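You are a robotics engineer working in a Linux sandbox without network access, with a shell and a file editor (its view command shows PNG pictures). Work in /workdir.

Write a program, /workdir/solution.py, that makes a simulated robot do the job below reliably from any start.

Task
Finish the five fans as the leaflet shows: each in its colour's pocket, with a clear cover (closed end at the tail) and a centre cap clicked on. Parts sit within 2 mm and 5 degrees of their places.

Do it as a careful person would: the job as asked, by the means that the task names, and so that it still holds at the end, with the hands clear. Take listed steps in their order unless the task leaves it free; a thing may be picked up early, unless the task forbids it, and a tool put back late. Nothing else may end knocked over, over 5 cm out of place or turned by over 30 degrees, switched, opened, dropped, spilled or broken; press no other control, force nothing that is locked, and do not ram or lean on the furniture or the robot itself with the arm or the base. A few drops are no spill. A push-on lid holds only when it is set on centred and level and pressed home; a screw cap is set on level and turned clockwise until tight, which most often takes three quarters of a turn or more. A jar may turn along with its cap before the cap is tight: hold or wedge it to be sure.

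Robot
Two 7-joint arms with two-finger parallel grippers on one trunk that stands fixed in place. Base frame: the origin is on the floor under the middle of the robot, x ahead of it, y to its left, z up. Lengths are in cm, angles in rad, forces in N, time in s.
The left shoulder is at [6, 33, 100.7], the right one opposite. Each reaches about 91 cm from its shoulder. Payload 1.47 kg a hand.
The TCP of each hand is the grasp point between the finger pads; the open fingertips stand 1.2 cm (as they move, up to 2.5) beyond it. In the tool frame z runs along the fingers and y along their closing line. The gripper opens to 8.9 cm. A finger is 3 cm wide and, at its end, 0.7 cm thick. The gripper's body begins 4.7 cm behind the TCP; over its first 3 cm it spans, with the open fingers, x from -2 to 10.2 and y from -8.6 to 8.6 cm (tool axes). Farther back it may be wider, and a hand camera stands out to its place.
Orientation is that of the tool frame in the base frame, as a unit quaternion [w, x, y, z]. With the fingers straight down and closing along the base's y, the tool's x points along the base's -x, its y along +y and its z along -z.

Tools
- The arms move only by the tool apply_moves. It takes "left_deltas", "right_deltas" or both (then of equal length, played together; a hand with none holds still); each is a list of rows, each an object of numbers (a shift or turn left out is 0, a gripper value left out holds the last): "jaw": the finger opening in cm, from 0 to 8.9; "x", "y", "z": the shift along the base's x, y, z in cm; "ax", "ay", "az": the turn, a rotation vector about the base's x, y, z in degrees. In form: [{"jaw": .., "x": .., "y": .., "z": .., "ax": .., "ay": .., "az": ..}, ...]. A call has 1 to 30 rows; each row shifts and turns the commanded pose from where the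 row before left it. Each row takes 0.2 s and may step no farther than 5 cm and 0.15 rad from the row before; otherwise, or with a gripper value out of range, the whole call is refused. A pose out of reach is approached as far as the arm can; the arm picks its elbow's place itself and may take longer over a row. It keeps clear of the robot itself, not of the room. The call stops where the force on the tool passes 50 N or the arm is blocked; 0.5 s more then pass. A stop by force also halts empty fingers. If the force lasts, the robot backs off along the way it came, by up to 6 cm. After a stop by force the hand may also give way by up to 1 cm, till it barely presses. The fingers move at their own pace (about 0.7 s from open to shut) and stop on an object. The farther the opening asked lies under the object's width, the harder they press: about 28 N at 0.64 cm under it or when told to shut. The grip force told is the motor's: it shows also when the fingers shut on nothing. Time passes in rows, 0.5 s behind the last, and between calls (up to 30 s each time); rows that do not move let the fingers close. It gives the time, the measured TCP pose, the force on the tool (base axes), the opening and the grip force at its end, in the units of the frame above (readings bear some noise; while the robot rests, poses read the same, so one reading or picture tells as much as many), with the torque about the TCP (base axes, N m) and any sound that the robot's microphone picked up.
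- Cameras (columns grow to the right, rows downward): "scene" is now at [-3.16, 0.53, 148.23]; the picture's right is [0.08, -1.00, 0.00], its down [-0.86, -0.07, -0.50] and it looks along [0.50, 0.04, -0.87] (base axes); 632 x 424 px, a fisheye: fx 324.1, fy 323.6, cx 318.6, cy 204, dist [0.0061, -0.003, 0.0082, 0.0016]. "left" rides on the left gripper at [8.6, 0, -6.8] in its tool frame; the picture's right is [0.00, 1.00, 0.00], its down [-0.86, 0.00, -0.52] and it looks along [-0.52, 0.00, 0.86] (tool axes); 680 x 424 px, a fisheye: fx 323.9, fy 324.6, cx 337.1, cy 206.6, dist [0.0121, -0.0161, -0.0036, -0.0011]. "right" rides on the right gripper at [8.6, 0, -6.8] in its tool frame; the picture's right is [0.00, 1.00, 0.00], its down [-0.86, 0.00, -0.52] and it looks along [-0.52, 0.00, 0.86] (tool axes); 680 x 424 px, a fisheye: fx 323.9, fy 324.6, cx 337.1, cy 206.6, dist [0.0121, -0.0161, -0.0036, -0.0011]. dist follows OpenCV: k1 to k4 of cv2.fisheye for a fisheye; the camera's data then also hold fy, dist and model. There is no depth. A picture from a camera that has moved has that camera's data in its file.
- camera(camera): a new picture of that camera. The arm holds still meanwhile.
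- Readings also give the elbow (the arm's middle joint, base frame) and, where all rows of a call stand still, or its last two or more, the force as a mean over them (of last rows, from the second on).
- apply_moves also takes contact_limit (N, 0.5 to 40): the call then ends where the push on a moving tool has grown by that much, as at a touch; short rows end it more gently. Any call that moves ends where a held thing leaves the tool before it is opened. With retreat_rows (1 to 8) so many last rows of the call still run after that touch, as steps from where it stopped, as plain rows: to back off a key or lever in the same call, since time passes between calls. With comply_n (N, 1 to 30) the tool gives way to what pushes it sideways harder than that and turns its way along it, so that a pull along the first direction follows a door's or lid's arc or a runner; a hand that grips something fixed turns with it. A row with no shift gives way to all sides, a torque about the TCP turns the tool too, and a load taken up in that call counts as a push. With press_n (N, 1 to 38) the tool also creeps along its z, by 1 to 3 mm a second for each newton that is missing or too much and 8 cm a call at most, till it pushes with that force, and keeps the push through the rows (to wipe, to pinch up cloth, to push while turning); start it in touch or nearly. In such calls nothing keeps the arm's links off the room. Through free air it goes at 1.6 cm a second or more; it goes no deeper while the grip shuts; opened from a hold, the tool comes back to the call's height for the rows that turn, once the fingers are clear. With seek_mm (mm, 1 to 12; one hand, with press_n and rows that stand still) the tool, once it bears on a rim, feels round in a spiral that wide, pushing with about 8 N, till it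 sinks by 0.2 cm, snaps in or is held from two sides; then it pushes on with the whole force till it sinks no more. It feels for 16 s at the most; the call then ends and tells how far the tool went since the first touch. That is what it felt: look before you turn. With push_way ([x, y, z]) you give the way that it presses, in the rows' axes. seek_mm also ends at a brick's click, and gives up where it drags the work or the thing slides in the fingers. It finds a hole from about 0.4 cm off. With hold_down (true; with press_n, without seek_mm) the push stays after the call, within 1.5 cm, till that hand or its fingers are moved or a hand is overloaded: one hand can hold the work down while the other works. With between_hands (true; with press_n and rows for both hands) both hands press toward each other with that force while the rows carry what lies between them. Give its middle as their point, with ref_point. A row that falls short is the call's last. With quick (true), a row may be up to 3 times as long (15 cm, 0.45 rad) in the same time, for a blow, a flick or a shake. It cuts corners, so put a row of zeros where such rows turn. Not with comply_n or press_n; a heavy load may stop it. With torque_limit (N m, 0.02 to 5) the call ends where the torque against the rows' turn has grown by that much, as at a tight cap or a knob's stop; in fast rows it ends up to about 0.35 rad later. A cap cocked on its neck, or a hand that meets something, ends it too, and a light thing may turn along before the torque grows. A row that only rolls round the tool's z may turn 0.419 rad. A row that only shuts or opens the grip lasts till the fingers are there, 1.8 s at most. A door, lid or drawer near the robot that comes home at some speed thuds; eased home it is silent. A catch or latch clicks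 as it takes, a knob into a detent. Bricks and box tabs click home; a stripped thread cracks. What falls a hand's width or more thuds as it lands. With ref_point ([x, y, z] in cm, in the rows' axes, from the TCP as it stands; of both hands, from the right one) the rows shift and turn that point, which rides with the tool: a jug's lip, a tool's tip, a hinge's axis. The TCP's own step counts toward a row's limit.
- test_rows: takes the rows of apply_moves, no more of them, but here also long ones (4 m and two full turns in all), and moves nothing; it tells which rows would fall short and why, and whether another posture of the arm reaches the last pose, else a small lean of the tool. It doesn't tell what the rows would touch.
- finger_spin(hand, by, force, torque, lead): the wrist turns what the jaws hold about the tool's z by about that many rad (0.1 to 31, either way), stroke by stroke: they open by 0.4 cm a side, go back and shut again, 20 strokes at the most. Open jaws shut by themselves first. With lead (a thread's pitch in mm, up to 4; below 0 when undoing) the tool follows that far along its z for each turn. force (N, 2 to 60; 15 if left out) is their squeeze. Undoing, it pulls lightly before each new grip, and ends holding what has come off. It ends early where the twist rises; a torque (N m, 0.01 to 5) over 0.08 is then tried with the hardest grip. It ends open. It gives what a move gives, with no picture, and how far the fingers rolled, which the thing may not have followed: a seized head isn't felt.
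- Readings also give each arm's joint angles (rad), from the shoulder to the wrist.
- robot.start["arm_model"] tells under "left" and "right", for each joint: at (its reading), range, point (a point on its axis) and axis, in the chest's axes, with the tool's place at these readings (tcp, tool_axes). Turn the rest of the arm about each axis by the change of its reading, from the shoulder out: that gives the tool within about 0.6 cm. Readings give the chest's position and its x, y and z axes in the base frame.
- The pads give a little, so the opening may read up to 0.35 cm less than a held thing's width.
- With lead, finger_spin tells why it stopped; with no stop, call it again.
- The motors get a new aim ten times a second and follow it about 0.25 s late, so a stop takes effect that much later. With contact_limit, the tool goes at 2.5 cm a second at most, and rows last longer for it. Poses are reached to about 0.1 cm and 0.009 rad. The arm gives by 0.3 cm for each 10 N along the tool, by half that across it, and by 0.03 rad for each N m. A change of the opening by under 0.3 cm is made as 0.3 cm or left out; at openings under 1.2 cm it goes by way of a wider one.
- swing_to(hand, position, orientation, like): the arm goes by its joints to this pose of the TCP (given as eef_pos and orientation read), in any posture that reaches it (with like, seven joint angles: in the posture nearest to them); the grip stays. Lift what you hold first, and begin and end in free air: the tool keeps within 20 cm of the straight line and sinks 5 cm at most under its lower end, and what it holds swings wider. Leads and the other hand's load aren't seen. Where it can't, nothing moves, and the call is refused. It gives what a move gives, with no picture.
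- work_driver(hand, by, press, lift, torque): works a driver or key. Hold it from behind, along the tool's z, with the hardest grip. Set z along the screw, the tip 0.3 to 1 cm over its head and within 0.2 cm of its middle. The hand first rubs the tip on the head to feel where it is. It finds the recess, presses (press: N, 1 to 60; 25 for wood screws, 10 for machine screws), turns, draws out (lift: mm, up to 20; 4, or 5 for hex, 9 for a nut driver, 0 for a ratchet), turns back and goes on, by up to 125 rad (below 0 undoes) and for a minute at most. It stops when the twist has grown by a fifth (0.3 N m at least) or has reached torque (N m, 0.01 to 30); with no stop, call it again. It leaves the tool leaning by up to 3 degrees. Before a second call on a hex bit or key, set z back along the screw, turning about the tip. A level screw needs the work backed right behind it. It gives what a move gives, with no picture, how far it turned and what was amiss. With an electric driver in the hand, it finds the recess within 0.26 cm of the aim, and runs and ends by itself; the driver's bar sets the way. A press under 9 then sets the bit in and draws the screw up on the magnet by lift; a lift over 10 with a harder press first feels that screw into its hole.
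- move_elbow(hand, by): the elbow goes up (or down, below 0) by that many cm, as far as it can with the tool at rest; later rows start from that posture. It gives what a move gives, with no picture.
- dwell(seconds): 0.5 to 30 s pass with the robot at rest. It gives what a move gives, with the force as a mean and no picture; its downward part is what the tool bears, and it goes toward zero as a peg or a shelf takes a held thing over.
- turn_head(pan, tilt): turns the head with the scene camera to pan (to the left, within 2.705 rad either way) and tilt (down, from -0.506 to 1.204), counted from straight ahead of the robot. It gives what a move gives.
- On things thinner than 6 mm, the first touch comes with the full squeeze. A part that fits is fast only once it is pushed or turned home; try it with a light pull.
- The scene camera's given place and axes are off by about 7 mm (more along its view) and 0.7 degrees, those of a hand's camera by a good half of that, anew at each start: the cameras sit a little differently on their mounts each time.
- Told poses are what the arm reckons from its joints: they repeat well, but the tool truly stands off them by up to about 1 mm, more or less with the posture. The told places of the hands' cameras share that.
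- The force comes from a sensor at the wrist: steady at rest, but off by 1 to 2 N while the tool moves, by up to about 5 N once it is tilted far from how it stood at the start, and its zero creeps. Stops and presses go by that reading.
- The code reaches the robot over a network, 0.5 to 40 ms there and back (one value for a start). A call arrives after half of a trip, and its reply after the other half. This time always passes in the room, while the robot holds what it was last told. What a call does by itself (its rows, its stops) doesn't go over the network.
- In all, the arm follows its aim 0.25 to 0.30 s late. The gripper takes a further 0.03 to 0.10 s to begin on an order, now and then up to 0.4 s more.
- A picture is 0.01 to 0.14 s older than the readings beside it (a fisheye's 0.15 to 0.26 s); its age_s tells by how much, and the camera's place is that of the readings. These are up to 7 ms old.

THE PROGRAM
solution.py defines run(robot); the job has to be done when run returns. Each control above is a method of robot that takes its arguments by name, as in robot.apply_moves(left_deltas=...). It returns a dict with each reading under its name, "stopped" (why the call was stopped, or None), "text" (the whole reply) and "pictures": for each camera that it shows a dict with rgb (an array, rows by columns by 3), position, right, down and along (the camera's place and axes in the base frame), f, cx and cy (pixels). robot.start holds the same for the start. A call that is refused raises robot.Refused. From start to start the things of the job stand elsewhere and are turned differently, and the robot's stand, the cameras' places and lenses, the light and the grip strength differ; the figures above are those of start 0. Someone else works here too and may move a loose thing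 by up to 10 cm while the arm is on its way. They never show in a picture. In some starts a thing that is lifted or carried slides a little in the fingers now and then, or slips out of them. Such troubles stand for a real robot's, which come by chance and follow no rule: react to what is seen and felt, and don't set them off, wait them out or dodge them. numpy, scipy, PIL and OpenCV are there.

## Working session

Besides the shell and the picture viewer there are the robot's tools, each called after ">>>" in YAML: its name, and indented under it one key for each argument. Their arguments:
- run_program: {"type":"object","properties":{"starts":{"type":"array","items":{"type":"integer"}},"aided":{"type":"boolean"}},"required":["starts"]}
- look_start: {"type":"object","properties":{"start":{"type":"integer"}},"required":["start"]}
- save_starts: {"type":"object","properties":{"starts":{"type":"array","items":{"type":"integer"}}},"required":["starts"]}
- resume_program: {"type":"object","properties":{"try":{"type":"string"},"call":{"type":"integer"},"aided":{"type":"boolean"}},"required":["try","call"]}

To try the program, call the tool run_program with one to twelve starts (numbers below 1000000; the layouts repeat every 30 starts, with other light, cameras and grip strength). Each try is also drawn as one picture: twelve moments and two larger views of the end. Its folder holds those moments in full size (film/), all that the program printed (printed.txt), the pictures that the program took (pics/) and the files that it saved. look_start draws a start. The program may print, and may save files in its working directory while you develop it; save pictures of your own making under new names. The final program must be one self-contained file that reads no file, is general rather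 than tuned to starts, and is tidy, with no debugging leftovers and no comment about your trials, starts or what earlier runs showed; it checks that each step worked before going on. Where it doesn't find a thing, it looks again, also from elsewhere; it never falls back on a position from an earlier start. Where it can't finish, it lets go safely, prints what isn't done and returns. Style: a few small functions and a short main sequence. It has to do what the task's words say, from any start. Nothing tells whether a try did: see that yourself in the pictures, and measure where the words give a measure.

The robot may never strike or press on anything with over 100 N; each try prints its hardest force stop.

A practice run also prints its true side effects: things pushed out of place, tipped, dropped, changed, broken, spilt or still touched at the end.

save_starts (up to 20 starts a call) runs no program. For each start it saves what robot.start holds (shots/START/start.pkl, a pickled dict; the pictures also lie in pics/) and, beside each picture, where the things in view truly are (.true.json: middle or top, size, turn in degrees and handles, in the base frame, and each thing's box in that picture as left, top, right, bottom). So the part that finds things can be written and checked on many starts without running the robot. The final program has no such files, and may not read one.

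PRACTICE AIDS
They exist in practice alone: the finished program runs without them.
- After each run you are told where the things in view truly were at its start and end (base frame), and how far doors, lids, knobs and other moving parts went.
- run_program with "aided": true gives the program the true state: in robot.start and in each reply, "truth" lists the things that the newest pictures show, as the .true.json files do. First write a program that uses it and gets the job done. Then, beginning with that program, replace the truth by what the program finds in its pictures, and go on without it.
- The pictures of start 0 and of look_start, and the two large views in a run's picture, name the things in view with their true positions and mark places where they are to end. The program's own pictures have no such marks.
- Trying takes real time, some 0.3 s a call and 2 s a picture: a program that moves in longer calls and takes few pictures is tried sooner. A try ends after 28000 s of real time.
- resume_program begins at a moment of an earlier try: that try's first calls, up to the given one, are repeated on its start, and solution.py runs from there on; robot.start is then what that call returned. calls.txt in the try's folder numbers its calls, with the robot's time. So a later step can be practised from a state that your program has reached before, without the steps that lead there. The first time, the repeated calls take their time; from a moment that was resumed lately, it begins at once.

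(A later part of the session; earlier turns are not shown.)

View /workdir/v/a.png

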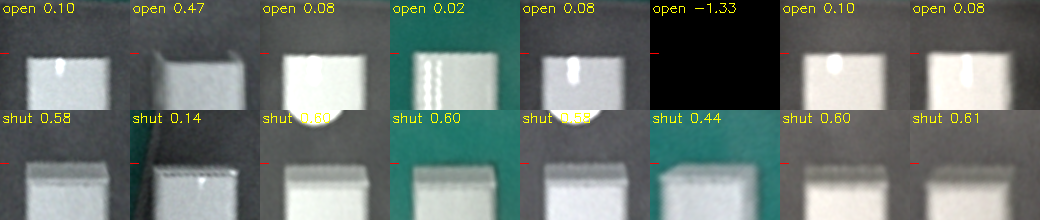

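```bash
cd /workdir && cat build.sh && wc -l src/*.py && cat src/a_geo.py src/b_vision.py
```

```text
#!/bin/bash
cd /workdir
if [ "$1" = final ]; then cat src/[a-y]_*.py | grep -v '#D$' > solution.py; else cat src/*.py > solution.py; fi
python3 -c "import ast;ast.parse(open('solution.py').read())" && wc -l solution.py
  168 src/a_geo.py
  136 src/b_vision.py
  242 src/c_arm.py
  136 src/d_look.py
  119 src/e_plan.py
  224 src/f_skill.py
   47 src/z_debug.py
 1072 total
"""Finish five hand fans: seat each in its colour's pocket, then click on its cover and its cap.

Poses are 4 x 4 matrices in the base frame; lengths are in cm, angles in degrees. A part's own frame
lies on its underside: a fan's under the head with x from tail to head, a cover's in the middle with
x toward the open end. The fixture's frame lies on the plate, under the middle pocket's head.
"""
from dataclasses import dataclass
from functools import lru_cache
from itertools import product

import cv2
import numpy as np
from numpy.linalg import inv, norm
from scipy.ndimage import gaussian_filter, gaussian_filter1d, maximum_filter
from scipy.spatial.transform import Rotation


class Setback(Exception):
    """A step did not go as planned."""


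# ---------------------------------------------------------------- geometry

def frame_of(rotation, position):
    return np.block([[rotation, np.reshape(position, (3, 1))], [np.array([0.0, 0.0, 0.0, 1.0])]])


def pose(x=0.0, y=0.0, z=0.0, yaw=0.0, pitch=0.0, roll=0.0):
    frame = np.eye(4)
    frame[:3, :3] = Rotation.from_euler("ZYX", [yaw, pitch, roll], degrees=True).as_matrix()
    frame[:3, 3] = x, y, z
    return frame


def offset(origin, frame):
    """The x, y, z, yaw, pitch and roll of a frame as seen from another."""
    local = inv(origin) @ frame
    return np.r_[local[:3, 3], Rotation.from_matrix(local[:3, :3]).as_euler("ZYX", degrees=True)]


def apply(frame, points):
    return points @ np.swapaxes(frame[..., :3, :3], -1, -2) + frame[..., None, :3, 3]


def bearing(vector):
    return np.degrees(np.arctan2(vector[1], vector[0]))


def apart(a, b):
    return norm(a[:2, 3] - b[:2, 3])


def line(start, end, z, step=0.6):
    """Edge pieces, each a pair of close points; seen from above the bright side is on their left."""
    start, end = np.r_[start, z], np.r_[end, z]
    count = max(1, round(norm(end - start) / step))
    return start + (end - start) * ((np.arange(count)[:, None] + [0.5, 0.51]) / count)[..., None]


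def arc(radius, z, start=0, end=360, count=24):
    angle = np.radians(start + (end - start) * (np.arange(count)[:, None] + [0.5, 0.51]) / count)
    return np.stack([radius * np.cos(angle), radius * np.sin(angle), np.full_like(angle, z)], -1)


def box(x0, x1, y0, y1, z, step=0.6):
    """A rectangle's edges; z is one height, or those of the sides at y0, x1, y1 and x0."""
    corners = [(x0, y0), (x1, y0), (x1, y1), (x0, y1), (x0, y0)]
    return np.vstack([line(a, b, h, step) for a, b, h in zip(corners, corners[1:], np.broadcast_to(z, 4))])


def slab(x0, x1, y0, y1, z):
    return np.array([(x0, y0, z), (x1, y0, z), (x1, y1, z), (x0, y1, z)])


# ---------------------------------------------------------------- the things of the job

TABLE = 74.0
PLATE = TABLE + 1.0
POCKETS = [pose(y=7.5 * n) for n in (2, 1, 0, -1, -2)]
GUIDE_BLOCKS = [(-11.4, -10.0, 1.59, 2.1), (-11.4, -10.0, -2.1, -1.59), (-12.69, -12.25, -1.0, 1.0)]
GUIDE_ARCS = [np.vstack([arc(3.1, 0.875, a - 20, a + 20, 4), arc(2.635, 0.875, a + 20, a - 20, 4)])
              for a in (0, 110, -110)]
POCKET_EDGES = np.vstack([box(-15.3, -13.2, -2.8, 2.8, 0.0), *GUIDE_ARCS,
                          *(box(*block, 0.875) for block in GUIDE_BLOCKS)])
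FAN_EDGES = np.vstack([arc(2.57, 6.05, -120, 120), arc(2.11, 6.05, 360, 0), arc(1.145, 6.2, count=16),
                       box(-11.97, -3.0, -1.35, 1.35, 3.3)[np.r_[0:15, 19:38]]])
HANDLE_INSIDE = box(-11.82, -3.0, -1.19, 1.19, 3.3)[np.r_[0:15, 19:38], ::-1]


def cover_edges(eye):
    """A wall that faces the eye shows down to its foot, a grazed one blurs; the open end has no wall."""
    edges = [line((4.78, -1.1), (4.78, 1.1), 1.08, 0.25),
             line((-4.81, 1.1), (-4.81, -1.1), 0.0 if eye[0] < -4.8 else 1.12, 0.25)]
    for side in (1, -1):
        slant = (side * eye[1] - 1.6) / abs(eye[2])
        if not 0.12 < slant < 0.4:
            y, z = (1.55, 1.0) if slant < 0.4 else (1.6, 0.0)
            edges.append(line((side * 4.5, side * y), (-side * 4.5, side * y), z, 0.75))
    return np.vstack(edges)


def tray_edges(eye):
    facing = [eye[1] < -9.2, eye[0] > 15.5, eye[1] > 9.2, eye[0] < -15.5]
    return box(-15.5, 15.5, -9.2, 9.2, np.where(facing, 0.0, 0.9), 1.0)[:, ::-1]


def leaflet_edges(_):
    foot = line((-9.65, 21), (-9.65, -21), 0.0, 1.5)
    left, right = (line((-9.65, y), (-7.0, y), 0.0, 0.3) for y in (21, -21))
    sides = np.vstack([left[:, ::-1], right])
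    sides[..., 2] = (sides[..., 0] + 9.65) / 0.364
    return np.vstack([foot, sides])


@dataclass(eq=False)
class Kind:
    name: str
    edges: object                   # its visible edges, given the eye's place in its own frame
    tops: list                      # its solid shape, as flat polygons
    tint: tuple = (0.3, 0.4, 0.3)   # the mix of red, green and blue in which it stands out
    seat: np.ndarray = None         # its finished place in a fan's frame
    levels: tuple = ()              # the heights above the table at which it may lie


FIXTURE = Kind("fixture", lambda _: np.vstack([apply(pocket, POCKET_EDGES) for pocket in POCKETS]),
               [slab(-15.6, 4.0, -19.3, 19.3, 0.0)]
               + [apply(pocket, top) for pocket in POCKETS
                  for top in [slab(*block, 0.9) for block in GUIDE_BLOCKS] + [a[:, 0] for a in GUIDE_ARCS]])
TRAY = Kind("tray", tray_edges,
            [slab(-15.5, 15.5, -9.2, 9.2, 0.4)] + [slab(s * 15.2, s * 15.5, -9.2, 9.2, 0.9) for s in (-1, 1)]
            + [slab(-15.5, 15.5, s * 8.9, s * 9.2, 0.9) for s in (-1, 1)], tint=(-1.0, 1.0, 0.3))
LEAFLET = Kind("leaflet", leaflet_edges,
               [slab(-9.65 + 0.364 * z, 9.65 - 0.364 * z, -21, 21, z + 1.0) for z in range(0, 26)])
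NEIGHBOUR = Kind("next workplace", None, [slab(-25, 35, 56.5, 90, 2.0), slab(14, 35, 68, 90, 26.0)])
FAN = Kind("fan", lambda _: np.vstack([FAN_EDGES, HANDLE_INSIDE]),
           [arc(2.6, 6.1)[:, 0], arc(0.7, 6.8)[:, 0], slab(-12.0, 0.0, -1.35, 1.35, 3.3)],
           seat=pose(), levels=(0.2, 1.4))
COVER = Kind("cover", cover_edges, [slab(-4.8, 4.8, -1.6, 1.6, 1.2)], seat=pose(x=-7.4, z=2.5), levels=(0.2, 1.4, 4.1))
CAP = Kind("cap", lambda _: arc(1.145, 0.85), [arc(1.2, 0.9)[:, 0]], tint=(1.0, 0.0, 0.0),
           seat=pose(z=6.2), levels=(0.2, 1.2, 4.7, 7.4))


# ---------------------------------------------------------------- the hand's shape, in the tool frame

TIP = 2.55      # how far the gripping fingertips stand beyond the TCP
DOWNWARD = pose(roll=180)
CAMERA = pose(8.6, 0.0, -6.8)


def fingers(jaw):
    """The corners of the tip, the shaft and the linkage of both fingers."""
    tip, inner = np.interp(jaw, [0.0, 3.2, 5.2, 7.0, 8.9], [2.5, TIP, 2.3, 1.9, 1.3]), jaw / 2
    across = np.linspace(-1.5, 1.5, 7)
    parts = [list(product(across, (inner, inner + 0.7), (tip, tip - 1.1))),
             list(product(across, (inner, inner + 1.3), (tip - 1.1, tip - 2.6, tip - 4.2))),
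             list(product((-1.5, 1.5), (inner, inner + 1.3), (tip - 4.2, tip - 6.0)))
             + list(product((-0.7, 0.7), [5.3 + 0.39 * jaw], [-3.7 - 0.3 * jaw, -7.0]))]
    return [np.array(part) * (1, side, 1) for part in parts for side in (1, -1)]


def hand_points(jaw):
    """Points on the fingers, the gripper's body, the camera and the wrist."""
    body = [product((-2.4, 0, 2.4), np.linspace(-5.2, 5.2, 7), (-4.5, -7.5)),
            product((-3.8, 0, 3.8), (-4.8, 0, 4.8), (-11, -15, -19, -23, -27)),
            product((7.3, 9.0, 10.8), (-1.6, 0, 1.6), (-6.5, -8.5)),
            product([-5.7], (-2, 0, 2), (-8.2, -12)),
            product((-9, -13), (-6, 0, 6), (-20, -25, -30))]
    return np.vstack(fingers(jaw) + [list(points) for points in body])


# ---------------------------------------------------------------- vision

class View:
    """A fisheye picture and its camera; what the fingers hide is masked out."""

    def __init__(self, picture, mount=np.eye(4), tool=None, jaw=0.0):
        axes = np.transpose([picture["right"], picture["down"], picture["along"]])
        self.told = frame_of(Rotation.from_matrix(axes).as_matrix(), picture["position"])
        self.frame = self.told @ mount
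        self.rgb = np.float32(picture["rgb"])
        self.focal, self.centre = np.array([picture["f"], picture["fy"]]), np.array([picture["cx"], picture["cy"]])
        self.lens = [*picture["dist"][::-1], 1.0]
        self.free = np.zeros(self.rgb.shape[:2], np.float32)
        cv2.circle(self.free, np.int32(self.centre).tolist(), 315, 1, -1)
        if tool is not None:
            self.free[385:] = 0
            for corners in fingers(jaw):
                cv2.fillConvexPoly(self.free, cv2.convexHull(np.int32(self.project(apply(tool, corners)))), 0)
        self.free = cv2.erode(self.free, np.ones((9, 9)), borderValue=0)

    def pixels(self, local):
        radius = norm(local[..., :2], axis=-1, keepdims=True) + 1e-9
        angle = np.minimum(np.arctan2(radius, local[..., 2:]), 1.3)
        return local[..., :2] / radius * angle * np.polyval(self.lens, angle ** 2) * self.focal + self.centre

    def project(self, points):
        return self.pixels(apply(inv(self.frame), points))

    def eye(self, frame):
        return (inv(frame) @ self.frame)[:3, 3]


def sample(image, pixels):
    return cv2.remap(image, np.float32(pixels), None, cv2.INTER_CUBIC)


def find_edges(view, grey, pieces, reach):
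    """Look to both sides of each edge piece (camera frame) for the true edge, within reach pixels."""
    ends = view.pixels(pieces)
    along = (ends[:, 1] - ends[:, 0]) / (norm(ends[:, 1] - ends[:, 0], axis=1, keepdims=True) + 1e-12)
    outward = along[:, ::-1] * (-1, 1)
    steps = np.arange(-reach - 1.5, reach + 1.6, 0.25)
    across = ends[:, :1] + steps[:, None] * outward[:, None]
    profile = np.mean([sample(grey, across + side * along[:, None]) for side in (-1, 0, 1)], 0)
    fall = -4 * gaussian_filter1d(profile, 2.5, order=1, mode="nearest")
    peak = 6 + np.argmax((fall * np.exp(-0.5 * (steps / reach) ** 2))[:, 6:-6], 1)
    rows = np.arange(len(peak))
    for _ in range(4):
        peak = np.clip(peak + np.sign(fall[rows, peak + 1] - fall[rows, peak - 1]).astype(int), 1, len(steps) - 2)
    before, top, after = (fall[rows, peak + k] for k in (-1, 0, 1))
    shift = steps[peak] + 0.25 * np.clip(0.5 * (before - after) / np.minimum(before - 2 * top + after, -1e-6), -1, 1)
    visible = sample(view.free, ends[:, :1])[:, 0] > 0.5
    found = visible & (top > 0.025 * (np.abs(profile[rows, peak]) + 30)) & (np.abs(shift) < reach)
    return ends[:, 0] + shift[:, None] * outward, outward, found, visible


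def align(views, kind, placed, spread, reaches):
    """Find the parameters for which a thing's edges match the pictures.

    placed(parameters) gives the thing's pose in each camera's frame; spread says how far each
    parameter may be from zero. Returns the parameters and the share of visible edges that match.
    """
    spread = np.array(spread, float)
    guess, greys = np.zeros(len(spread)), [view.rgb @ np.float32(kind.tint) for view in views]
    for reach in reaches:
        frames = placed(guess)
        shapes = [kind.edges(inv(frame)[:3, 3]) for frame in frames]
        edges = [find_edges(*seen, apply(frame, shape), reach) for *seen, frame, shape in zip(views, greys, frames, shapes)]
        target, outward, found, visible = (np.concatenate(column) for column in zip(*edges))

        def misses(parameters):
            at = [view.pixels(apply(frame, shape[:, 0])) for view, frame, shape in zip(views, placed(parameters), shapes)]
            return np.sum((np.vstack(at) - target) * outward, 1)[found]

        miss = misses(guess)
        slope = np.transpose([misses(guess + 1e-3 * step) - miss for step in np.diag(spread)]) / 1e-3
        change = np.zeros(len(spread))
        for scale in np.geomspace(reach, max(0.4, reach / 5), 6):
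            weighted = slope.T / (1 + ((miss + slope @ change) / scale) ** 2) / max(1.0, scale) ** 2
            change = -np.linalg.solve(weighted @ slope + np.eye(len(spread)), weighted @ miss + guess / spread)
        guess = guess + change * spread
    return guess, np.sum(np.abs(miss + slope @ change) < 1.0) / max(visible.sum(), 0.25 * len(shapes[0]))


LYING = (1.0, 1.0, 0.3, 8.0, 0.3, 0.3)
PROPPED = (1.0, 1.0, 0.5, 8.0, 6.0, 6.0)


def fit(views, kind, guess, spread=LYING, reaches=(8, 5, 3, 2, 2)):
    """Refine a thing's pose from pictures; returns the pose and how well it matches, from 0 to 1."""
    seen_from = [inv(view.frame) @ guess for view in views]
    change, match = align(views, kind, lambda p: seen_from @ pose(*p), spread, reaches)
    return guess @ pose(*change), match


def slopes(views, kind, grid):
    """The direction of rising brightness at each point of a level grid, averaged over the views."""
    total, count = 0.0, 0.01
    for view in views:
        pixels = view.project(grid)
        grey = np.log(np.maximum(sample(cv2.blur(view.rgb @ np.float32(kind.tint), (2, 2)), pixels + 0.5), 0) + 20)
        free = cv2.erode(np.float32(sample(view.free, pixels) > 0.5), np.ones((3, 3)))
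        rise = np.array([gaussian_filter(grey, 0.8, order) for order in ((1, 0), (0, 1))])
        total, count = total + free * rise / (norm(rise, axis=0) + 0.06), count + free
    return np.float32(total / np.maximum(count, 1.0))


def sweep(views, kind, area, z, yaws, cell=0.25):
    """Likely poses of a thing that lies at height z within area (x0, x1, y0, y1), the best first."""
    shape = FAN_EDGES if kind is FAN else kind.edges((0.0, 0.0, 100.0))
    rim = int(norm(shape[:, 0, :2], axis=1).max() / cell) + 2
    xs, ys = (np.arange(low - rim * cell, high + rim * cell, cell) for low, high in (area[:2], area[2:]))
    heights = np.round(shape[:, 0, 2] * 2) / 2
    maps = {h: slopes(views, kind, np.stack(np.meshgrid(xs, ys, z + h, indexing="ij"), -1)[:, :, 0]) for h in set(heights)}
    rows, columns = len(xs) - 2 * rim, len(ys) - 2 * rim
    scores = np.zeros((len(yaws), rows, columns), np.float32)
    for score, yaw in zip(scores, yaws):
        for (start, end), h in zip(apply(pose(yaw=yaw), shape), heights):
            (i, j), (dx, dy) = np.int32(np.round(start[:2] / cell)) + rim, (end - start)[:2] / norm(end - start)
            rise = maps[h][:, i:i + rows, j:j + columns]
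            score += float(dx) * rise[1] - float(dy) * rise[0]
    peaks = np.argwhere((scores == maximum_filter(scores, 9, mode=("wrap", "nearest", "nearest"))) & (scores > 0))
    peaks = peaks[np.argsort(-scores[tuple(peaks.T)])]
    return [pose(xs[i + rim], ys[j + rim], z, yaws[k]) for k, i, j in peaks[:200]]


def colour(views, points):
    """The hue of the surface at these points, as log ratios of red and blue to green."""
    shades = []
    for view in views:
        pixels = view.project(points)[None]
        shades += list(sample(view.rgb, pixels)[sample(view.free, pixels) > 0.5])
    shades = np.log(np.maximum(shades, 1.0))
    return np.median(shades[:, [0, 2]] - shades[:, [1]], 0)
```

```bash
cd /workdir && cat src/c_arm.py src/d_look.py
```

```text
# ---------------------------------------------------------------- the arms

def raised(frame, height):
    return pose(z=height) @ frame


class Arm:
    """One arm: its kinematics, its last readings and its elementary moves."""

    def __init__(self, robot, name):
        self.robot, self.name = robot, name
        model = robot.start["arm_model"][name]
        chest = frame_of(np.transpose(robot.start["chest axes"]), robot.start["chest position"])
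        self.pivots, self.axes = apply(chest, np.array(model["point"])), model["axis"] @ chest[:3, :3].T
        self.axes /= norm(self.axes, axis=1, keepdims=True)
        self.model_joints, self.limits = np.array(model["at"]), np.transpose(model["range"])
        self.model_tool = chest @ frame_of(np.transpose(model["tool_axes"]), model["tcp"])
        self.twists = np.zeros((7, 4, 4))
        self.twists[:, :3, :3], self.twists[:, :3, 3] = np.cross(np.eye(3), self.axes[:, None]), np.cross(self.pivots, self.axes)
        self.shoulder = self.pivots[0]
        self.mount = np.eye(4)      # the hand camera's true place, seen from its told place
        self.load = self.hold = None    # the thing in the fingers, and the tool's pose in its frame
        self.snapped = False
        self.read(robot.start)

    def read(self, reply):
        turn = Rotation.from_quat(np.roll(reply[f"{self.name}_orientation"], -1)).as_matrix()
        self.tool = frame_of(turn, reply[f"{self.name}_eef_pos"])
        self.jaw, self.joints = reply[f"{self.name}_width"], np.array(reply[f"{self.name}_joint angles"])
        self.snapped |= "snap" in reply["text"]
        if self.load and "left the tool" in (reply.get("stopped") or ""):
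            self.load = None
            raise Setback("the part slipped out of the fingers")
        return reply

    def links(self, joints):
        """Where each link has moved from the model's posture, for many sets of joint angles."""
        angles = (joints - self.model_joints)[..., None, None]
        links = np.eye(4) + np.sin(angles) * self.twists + (1 - np.cos(angles)) * (self.twists @ self.twists)
        for k in range(1, 7):
            links[:, k] = links[:, k - 1] @ links[:, k]
        return links

    def tools(self, joints):
        return self.links(joints)[:, 6] @ self.model_tool

    def solve(self, tools, joints, relax=0.0):
        """Joint angles for many tool poses, starting from guesses; NaN where a pose is out of reach."""
        for _ in range(24):
            links = self.links(joints)
            tool = links[:, 6] @ self.model_tool
            axes = (links[..., :3, :3] @ self.axes[..., None])[..., 0]
            levers = tool[:, None, :3, 3] - apply(links, self.pivots[:, None])[:, :, 0]
            effect = np.concatenate([np.cross(axes, levers) / 30, axes], 2).swapaxes(1, 2)
            error = np.c_[(tools - tool)[:, :3, 3] / 30, np.cross(tool[:, :3, :3], tools[:, :3, :3], axis=1).sum(2) / 2]
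            wish = (-relax * joints * [0, 0, 1, 0, 1, 0, 0])[..., None]
            gram = effect @ effect.swapaxes(1, 2) + 1e-4 * np.eye(6)
            step = (wish + effect.swapaxes(1, 2) @ np.linalg.solve(gram, error[..., None] - effect @ wish))[..., 0]
            joints = joints + step / np.maximum(1, np.abs(step).max(1, keepdims=True) / 0.4)
        good = np.all((joints > self.limits[0]) & (joints < self.limits[1]), 1) & (norm(tools - tool, axis=(1, 2)) < 0.15)
        return np.where(good[:, None], joints, np.nan)

    def postures(self, tools):
        """The plainest postures for many tool poses, with room left to every joint limit; else NaN."""
        azimuth = np.radians(bearing((tools[:, :3, 3] - self.shoulder).T))
        spin = azimuth - np.arctan2(tools[:, 0, 1], -tools[:, 1, 1])
        joints = np.tile([0.0, 0.6, 0.0, 1.7, 0.0, 0.5, 0.0], (len(tools), 1))
        joints[:, [0, 6]] = np.sign(self.axes[0, 2]) * np.c_[azimuth, (spin + np.pi) % (2 * np.pi) - np.pi]
        joints = self.solve(tools, joints, 0.7)
        roomy = np.all((joints > self.limits[0] + 0.08) & (joints < self.limits[1] - 0.08), 1)
        return np.where((roomy & (joints[:, 3] > 0.55) & (joints[:, 3] < 2.9))[:, None], joints, np.nan)

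    def strain(self, tools):
        """How awkward each tool pose is, mainly by how straight the elbow is; infinite if out of reach."""
        joints = self.postures(tools)
        return np.nan_to_num(3 * np.maximum(1.3 - joints[:, 3], 0) ** 2 + 0.3 * norm(joints[:, [2, 4]], axis=1), nan=np.inf)

    def rows(self, rows, **options):
        return self.read(self.robot.apply_moves(**{f"{self.name}_deltas": rows}, **options))

    def shift(self, goal, step=2.0, **options):
        """Go straight to a tool pose near by; returns how far above it the tool ended."""
        move = np.r_[(goal - self.tool)[:3, 3], Rotation.from_matrix((goal @ inv(self.tool))[:3, :3]).as_rotvec(degrees=True)]
        count = int(min(30, max(norm(move[:3]) / step, norm(move[3:]) / min(7.0, 7 * step)) + 1))
        self.rows([dict(zip(("x", "y", "z", "ax", "ay", "az"), (move / count).tolist()))] * count, **options)
        return self.tool[2, 3] - goal[2, 3]

    def swing(self, goal, joints):
        turn = np.roll(Rotation.from_matrix(goal[:3, :3]).as_quat(), 1)
        try:
            self.read(self.robot.swing_to(hand=self.name, position=goal[:3, 3].tolist(), orientation=turn.tolist(),
                                          like=joints.tolist()))
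        except self.robot.Refused as e:
            note("refused", e)  #D
            self.shift(goal, 4.0)
        if norm((goal - self.tool)[:3, 3]) > 1.0:
            raise Setback(f"the {self.name} arm was held up on its way")

    def set_jaw(self, opening):
        self.rows([{"jaw": float(opening)}])

    def look(self):
        self.read(self.robot.dwell(seconds=0.5))
        return View(self.robot.camera(camera=self.name)["pictures"][self.name], self.mount, self.tool, self.jaw)


# ---------------------------------------------------------------- the bench and the ways across it

@dataclass(eq=False)
class Thing:
    kind: Kind
    pose: np.ndarray
    pocket: int = None      # where a fan belongs by its colour


class Bench:
    """The arms, and what is known to stand on the table."""

    def __init__(self, robot):
        self.robot = robot
        self.arms = [Arm(robot, "left"), Arm(robot, "right")]
        self.fixture = None     # its pose
        self.labels = {}        # the hues of the pockets' labels in each arm's camera
        self.furniture, self.loose = [], []
        self.placed = {}        # finished parts by (kind, pocket)
        self.busy = None        # the arm and the part of a step that has not ended yet
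        self.disturbed = False  # whether a part may have come to lie on top of something

    def seat(self, kind, pocket):
        return (self.fixture @ POCKETS[pocket] if kind is FAN else self.placed[FAN, pocket].pose) @ kind.seat

    def relief(self, margin, without=None, extra=()):
        """A function that gives the height of whatever stands within margin of each point."""
        cell, corner = 0.12, np.array([0.0, -90.0])
        things = [thing for thing in [*self.furniture, *self.loose, *self.placed.values()] if thing is not without]
        heights = np.full((950, 1550), TABLE, np.float32)
        for top in sorted([apply(t.pose, top) for t in things for top in t.kind.tops] + [*extra], key=lambda top: top[:, 2].max()):
            outline = [np.int32(np.round((top[:, :2] - corner) / cell))[:, ::-1]]
            cv2.fillPoly(heights, outline, top[:, 2].max())
            cv2.polylines(heights, outline, True, top[:, 2].max(), max(1, round(2 * margin / cell)))

        def height_at(points):
            index = np.clip(np.int32(np.round((points[..., :2] - corner) / cell)), 0, np.array(heights.shape) - 1)
            return heights[index[..., 0], index[..., 1]]
        return height_at


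def depth_in(relief, frames, points):
    """How deep the points, carried by each of the frames, lie in the relief; below 0 when they are clear."""
    placed = apply(frames, points)
    return np.max(relief(placed) - placed[..., 2], -1)


def underside(kind):
    """Points on the outline of a part's underside."""
    return np.vstack([line(a[:2], b[:2], 0.0, 0.8)[:, 0] for top in kind.tops for a, b in zip(top, np.roll(top, 1, 0))])


def between(start, goal, turn=0.0):
    """Close tool poses on the straight way from start to goal, turning by turn about the vertical."""
    rest = Rotation.from_matrix((inv(start) @ pose(yaw=-turn) @ goal)[:3, :3]).as_rotvec()
    count = int(np.ceil(max(norm((goal - start)[:3, 3]) / 1.5, abs(turn) / 5, norm(rest) / 0.09) - 1e-6))
    frames, shares = np.tile(goal, (count, 1, 1)), np.arange(1, count + 1)[:, None] / max(count, 1)
    if count:
        frames[:, :3, :3] = (Rotation.from_rotvec(shares * [0, 0, turn], degrees=True).as_matrix() @ start[:3, :3]
                             @ Rotation.from_rotvec(shares * rest).as_matrix())
        frames[:, :3, 3] = start[:3, 3] + shares * (goal - start)[:3, 3]
    return frames


def ways(bench, start, goal, turn, points, gap, load):
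    """The best few finely divided ways between two tool poses that keep a gap to all things.

    A way may back out toward the robot first and come in from there. A load is carried low.
    """
    relief, found = bench.relief(gap, load), []
    lanes = bench.fixture[0, 3] + np.array([50, 0, -19, -23, -29])
    for out, back in product(set(np.minimum(lanes, start[0, 3])), set(np.minimum(lanes, goal[0, 3]))):
        corners = [start, pose(x=out - start[0, 3]) @ start, pose(x=back - goal[0, 3]) @ goal, goal]
        way = np.concatenate([[start], *map(between, corners, corners[1:], (0, turn, 0)), [goal]])
        if load:
            way[:, 2, 3] = min(start[2, 3], goal[2, 3])
        index = np.arange(len(way))
        lift = np.maximum(depth_in(relief, way, points) + gap, 0)
        lift = np.max(lift - np.maximum(np.abs(index - index[:, None]) - 2, 0), 1)
        way[:, 2, 3] += lift
        way[[0, -1], 2, 3] = np.maximum(way[[0, -1], 2, 3], (start[2, 3], goal[2, 3]))
        cost = np.sum(1 + (lift ** 2 if load else lift / 20))
        found.append((cost, np.concatenate([[start], between(start, way[0]), way, between(way[-1], goal)])))
    return [way for _, way in sorted(found, key=lambda way: way[0])[:10]]


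def swings(arm, way, joints, points, relief, gap):
    """Few (pose, joints) steps along a way, so that swinging between them neither strays far nor nears things."""
    swept = arm.tools(np.linspace(joints[0], joints[-1], len(way)))
    astray = norm(apply(way, points) - apply(swept, points), axis=2).max(1)
    faults = (astray * (astray > np.where(depth_in(relief, swept, points) > -gap / 2, 0.3, 4 * gap)))[1:-1]
    if not faults.any():
        return [(way[-1], joints[-1])]
    k = 1 + np.argmax(faults)
    return [step for part in (slice(k + 1), slice(k, None))
            for step in swings(arm, way[part], joints[part], points, relief, gap)]


def route(bench, arm, start, goal, load=None, hold=None):
    """The best clear way that the arm can follow between two tool poses, as (pose, joints) steps, or None."""
    first, last = arm.postures(np.array([start, goal]))
    first = arm.joints if start is arm.tool else first
    if np.isnan(first + last).any():
        return None
    headings = np.unwrap(bearing(arm.tools(np.linspace(first, last, 12))[:, :3, 1].T), period=360)
    points = hand_points(3.0 if load else arm.jaw)
    if load:
        points = np.vstack([points, apply(inv(hold), underside(load.kind))])
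    for gap in (1.0, 0.5) if load else (2.5, 1.0, 0.5):
        for way in ways(bench, start, goal, headings[-1] - headings[0], points, gap, load):
            joints = arm.solve(way, np.linspace(first, last, len(way)))
            if np.all(np.abs(np.diff(joints, axis=0)) < 0.5):
                return swings(arm, way, joints, points, bench.relief(gap / 2, load), gap)
    return None


def travel(bench, arm, goal):
    steps = route(bench, arm, arm.tool, goal, arm.load, arm.hold)
    if steps is None:
        raise Setback(f"the {arm.name} arm has no clear way")
    for step in steps:
        arm.swing(*step)


def rest_pose(arm):
    side = np.sign(arm.shoulder[1])
    return pose(38, 52 * side, TABLE + 30, 20 * side, -10) @ DOWNWARD


def use(bench, arm):
    """Send the other arm out of the way."""
    for other in bench.arms:
        if other is not arm and apart(other.tool, rest_pose(other)) > 2:
            travel(bench, other, rest_pose(other))


# ---------------------------------------------------------------- looking round

def aimed(target, distance, yaw, tilt):
    """The tool pose whose camera looks at the target from this distance."""
    tool = pose(*target, yaw, -tilt) @ DOWNWARD
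    return tool @ pose(0.52 * distance, 0, -0.86 * distance) @ inv(CAMERA)


def find_fixture(bench):
    """Find the fixture with the head's camera, turning the head if need be."""
    for pan, tilt in [(0.0, 0.9), (0.4, 0.9), (-0.4, 0.9), (0.0, 0.6)]:
        bench.robot.turn_head(pan=pan, tilt=tilt)
        bench.robot.dwell(seconds=0.5)
        view = View(bench.robot.camera(camera="scene")["pictures"]["scene"])
        guesses = sweep([view], FIXTURE, (40, 90, -35, 35), PLATE, np.arange(-21, 22, 1.5), 0.3)[:3]
        found, match = max((fit([view], FIXTURE, guess, (1, 1, 0.1, 2, 0.1, 0.1), (3, 2, 2)) for guess in guesses),
                           key=lambda result: result[1])
        note("fixture", offset(np.eye(4), found), match)  #D
        if match > 0.6:
            bench.fixture = found
            bench.furniture = [Thing(FIXTURE, found), Thing(NEIGHBOUR, found), Thing(LEAFLET, found @ pose(22, 0, -1))]
            return
    raise Setback("the fixture is not to be seen")


def calibrate(bench, arm):
    """Work out how the hand's camera truly sits from views of the empty fixture; returns the views."""
    use(bench, arm)
    side, views = np.sign(arm.shoulder[1]), []
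    for y, distance, yaw, tilt in [(6, 28, -20, 25), (14, 24, -70, 5), (6, 24, -30, 5), (0, 30, -30, 40), (2, 26, 10, 10), (12, 24, 40, 20)]:
        tool = aimed(apply(bench.fixture, np.array([[-7, y * side, 0]]))[0], distance, yaw * side, tilt)
        if route(bench, arm, arm.tool, tool):
            travel(bench, arm, tool)
            views.append(arm.look())
    area = np.repeat(bench.fixture[:2, 3], 2) + [-4, 4, -4, 4]
    guess = sweep(views[:1], FIXTURE, area, PLATE, bearing(bench.fixture[:, 0]) + np.arange(-3, 4), 0.4)[0]
    change, match = align(views, FIXTURE, lambda p: [inv(view.told @ pose(*p[:6])) @ guess @ pose(*p[6:]) for view in views],
                          [0.5] * 6 + [1, 1, 0.02, 2, 0.02, 0.02], (14, 10, 6, 4, 3, 2, 1.5, 1.5))
    note("calibrated", len(views), change, match)  #D
    if len(views) < 3 or match < 0.6:
        raise Setback(f"the {arm.name} camera could not be calibrated")
    arm.mount, bench.fixture = pose(*change[:6]), guess @ pose(*change[6:])
    bench.furniture[0].pose = bench.fixture
    for view in views:
        view.frame = view.told @ arm.mount
    border = box(-15.05, -13.45, -2.55, 2.55, 0.0)[:, 0]
    bench.labels[arm] = [colour(views, apply(bench.fixture @ pocket, border)) for pocket in POCKETS]
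    return views


def find_furniture(bench, views):
    """Find the leaflet behind the fixture and the tray beside it."""
    del bench.furniture[2:]
    for kind, area in (LEAFLET, (12, 34, -12, 12)), (TRAY, (-20, 20, -50, -22)):
        guess = sweep(views, kind, np.repeat(bench.fixture[:2, 3], 2) + area, TABLE, np.arange(-21, 22, 1.5))[0]
        found, match = fit(views, kind, guess, (1, 1, 0.02, 3, 0.02, 0.02))
        note(kind.name, offset(np.eye(4), found), match)  #D
        if match < 0.4:
            raise Setback(f"the {kind.name} is not to be seen")
        bench.furniture.append(Thing(kind, found))


def look_from(bench, arm, target, eye):
    """A view of the target with the camera at eye, or as near to it as the arm can go."""
    outward = (eye - arm.shoulder) * (1, 1, 0)
    relief = bench.relief(3.0)
    for share in np.linspace(0, 1, 9):
        place = eye + share * outward * (50 / norm(outward) - 1)
        tilt = 23 + np.degrees(np.arctan2((target - place) @ outward / norm(outward), (place - target)[2]))
        tool = pose(*place, bearing(outward), -np.clip(tilt, 5, 50)) @ DOWNWARD @ inv(CAMERA)
        if depth_in(relief, tool, hand_points(arm.jaw)) < -3 and route(bench, arm, arm.tool, tool):
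            travel(bench, arm, tool)
            return arm.look()
    raise Setback("there is no place to look from")


def overlap(a, b):
    """Whether two things would take up the same room."""
    outlines = [cv2.convexHull(np.float32(apply(t.pose, underside(t.kind))[:, :2])) for t in (a, b)]
    shared = cv2.intersectConvexConvex(*outlines)[0]
    return shared > 0.3 * min(map(cv2.contourArea, outlines)) and abs(a.pose[2, 3] - b.pose[2, 3]) < 2


def best_fit(views, kind, guess):
    """Fit a part from several headings round the guess; it lies level unless it is clearly propped up."""
    turns = {FAN: (0, -6, 6), COVER: (0, 180), CAP: (0,)}[kind]
    results = [(*fit(views, kind, guess @ pose(yaw=turn), spread), bonus)
               for turn in turns for spread, bonus in ((LYING, 0.06), (PROPPED, 0.0))]
    if kind is COVER and max(r[1] for r in results) > 0.72: note("direction", abs(results[0][1] - results[2][1]))  #D
    return max(results, key=lambda result: result[1] + result[2])[:2]


def detect(views, kind, area, level, known):
    """The parts of one kind that lie about level above the table within an area, apart from known things."""
    yaws = {FAN: np.arange(0, 360, 4), COVER: np.arange(0, 180, 6), CAP: [0]}[kind]
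    found, failures = [], 0
    for guess in sweep(views, kind, area, TABLE + level, yaws):
        taken = known + [thing for thing, match in found if match > 0.8]
        if failures < (16 if kind is FAN else 7) and not any(overlap(Thing(kind, guess), thing) for thing in taken):
            place, match = best_fit(views, kind, guess)
            found += [(Thing(kind, place), match)] if match > 0.72 else []
            failures += match <= 0.72
    parts = []
    for thing, match in sorted(found, key=lambda result: -result[1]):
        if not any(overlap(thing, other) for other in known + parts):
            parts.append(thing)
            check("found %.2f" % match, thing.kind, thing.pose)  #D
    return parts


def survey(bench, spots):
    """Look at these spots of the table from three sides each, and note the loose parts round them."""
    spots = np.array(spots)
    arm = min(bench.arms, key=lambda arm: norm(spots.mean(0) - arm.shoulder[:2]))
    use(bench, arm)
    views = [look_from(bench, arm, np.r_[spot, TABLE], np.r_[spot + side, TABLE + 27])
             for spot in spots for side in [(-15, 0), (5, 14), (5, -14)]]
    area = np.c_[spots.min(0) - 20, spots.max(0) + 20].ravel()
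    area[3] = min(area[3], bench.fixture[1, 3] + 56)
    bench.loose = [thing for thing in bench.loose if norm(thing.pose[:2, 3] - spots, axis=1).min() > 10]
    for kind in FAN, COVER, CAP:
        for level in kind.levels if bench.disturbed else kind.levels[:1]:
            known = [*bench.loose, *bench.placed.values()]
            if sum(thing.kind is kind for thing in known) < len(POCKETS):
                bench.loose += detect(views, kind, area, level, known)
    for fan in [thing for thing in bench.loose if thing.kind is FAN and thing.pocket is None]:
        hue = colour(views, apply(fan.pose, arc(2.35, 6.05)[:, 0]))
        fan.pocket = int(np.argmin(norm(bench.labels[arm] - hue, axis=1)))
        note("hue", np.float64(norm(bench.labels[arm] - hue, axis=1)))  #D


def survey_side(bench, side):
    """Survey the table to the left (1) or right (-1) of the fixture, or the fixture and its front (0)."""
    survey(bench, bench.fixture[:2, 3] + ([(-20, 37 * side), (14, 37 * side)] if side else [(-24, 0), (-5, 0)]))
```

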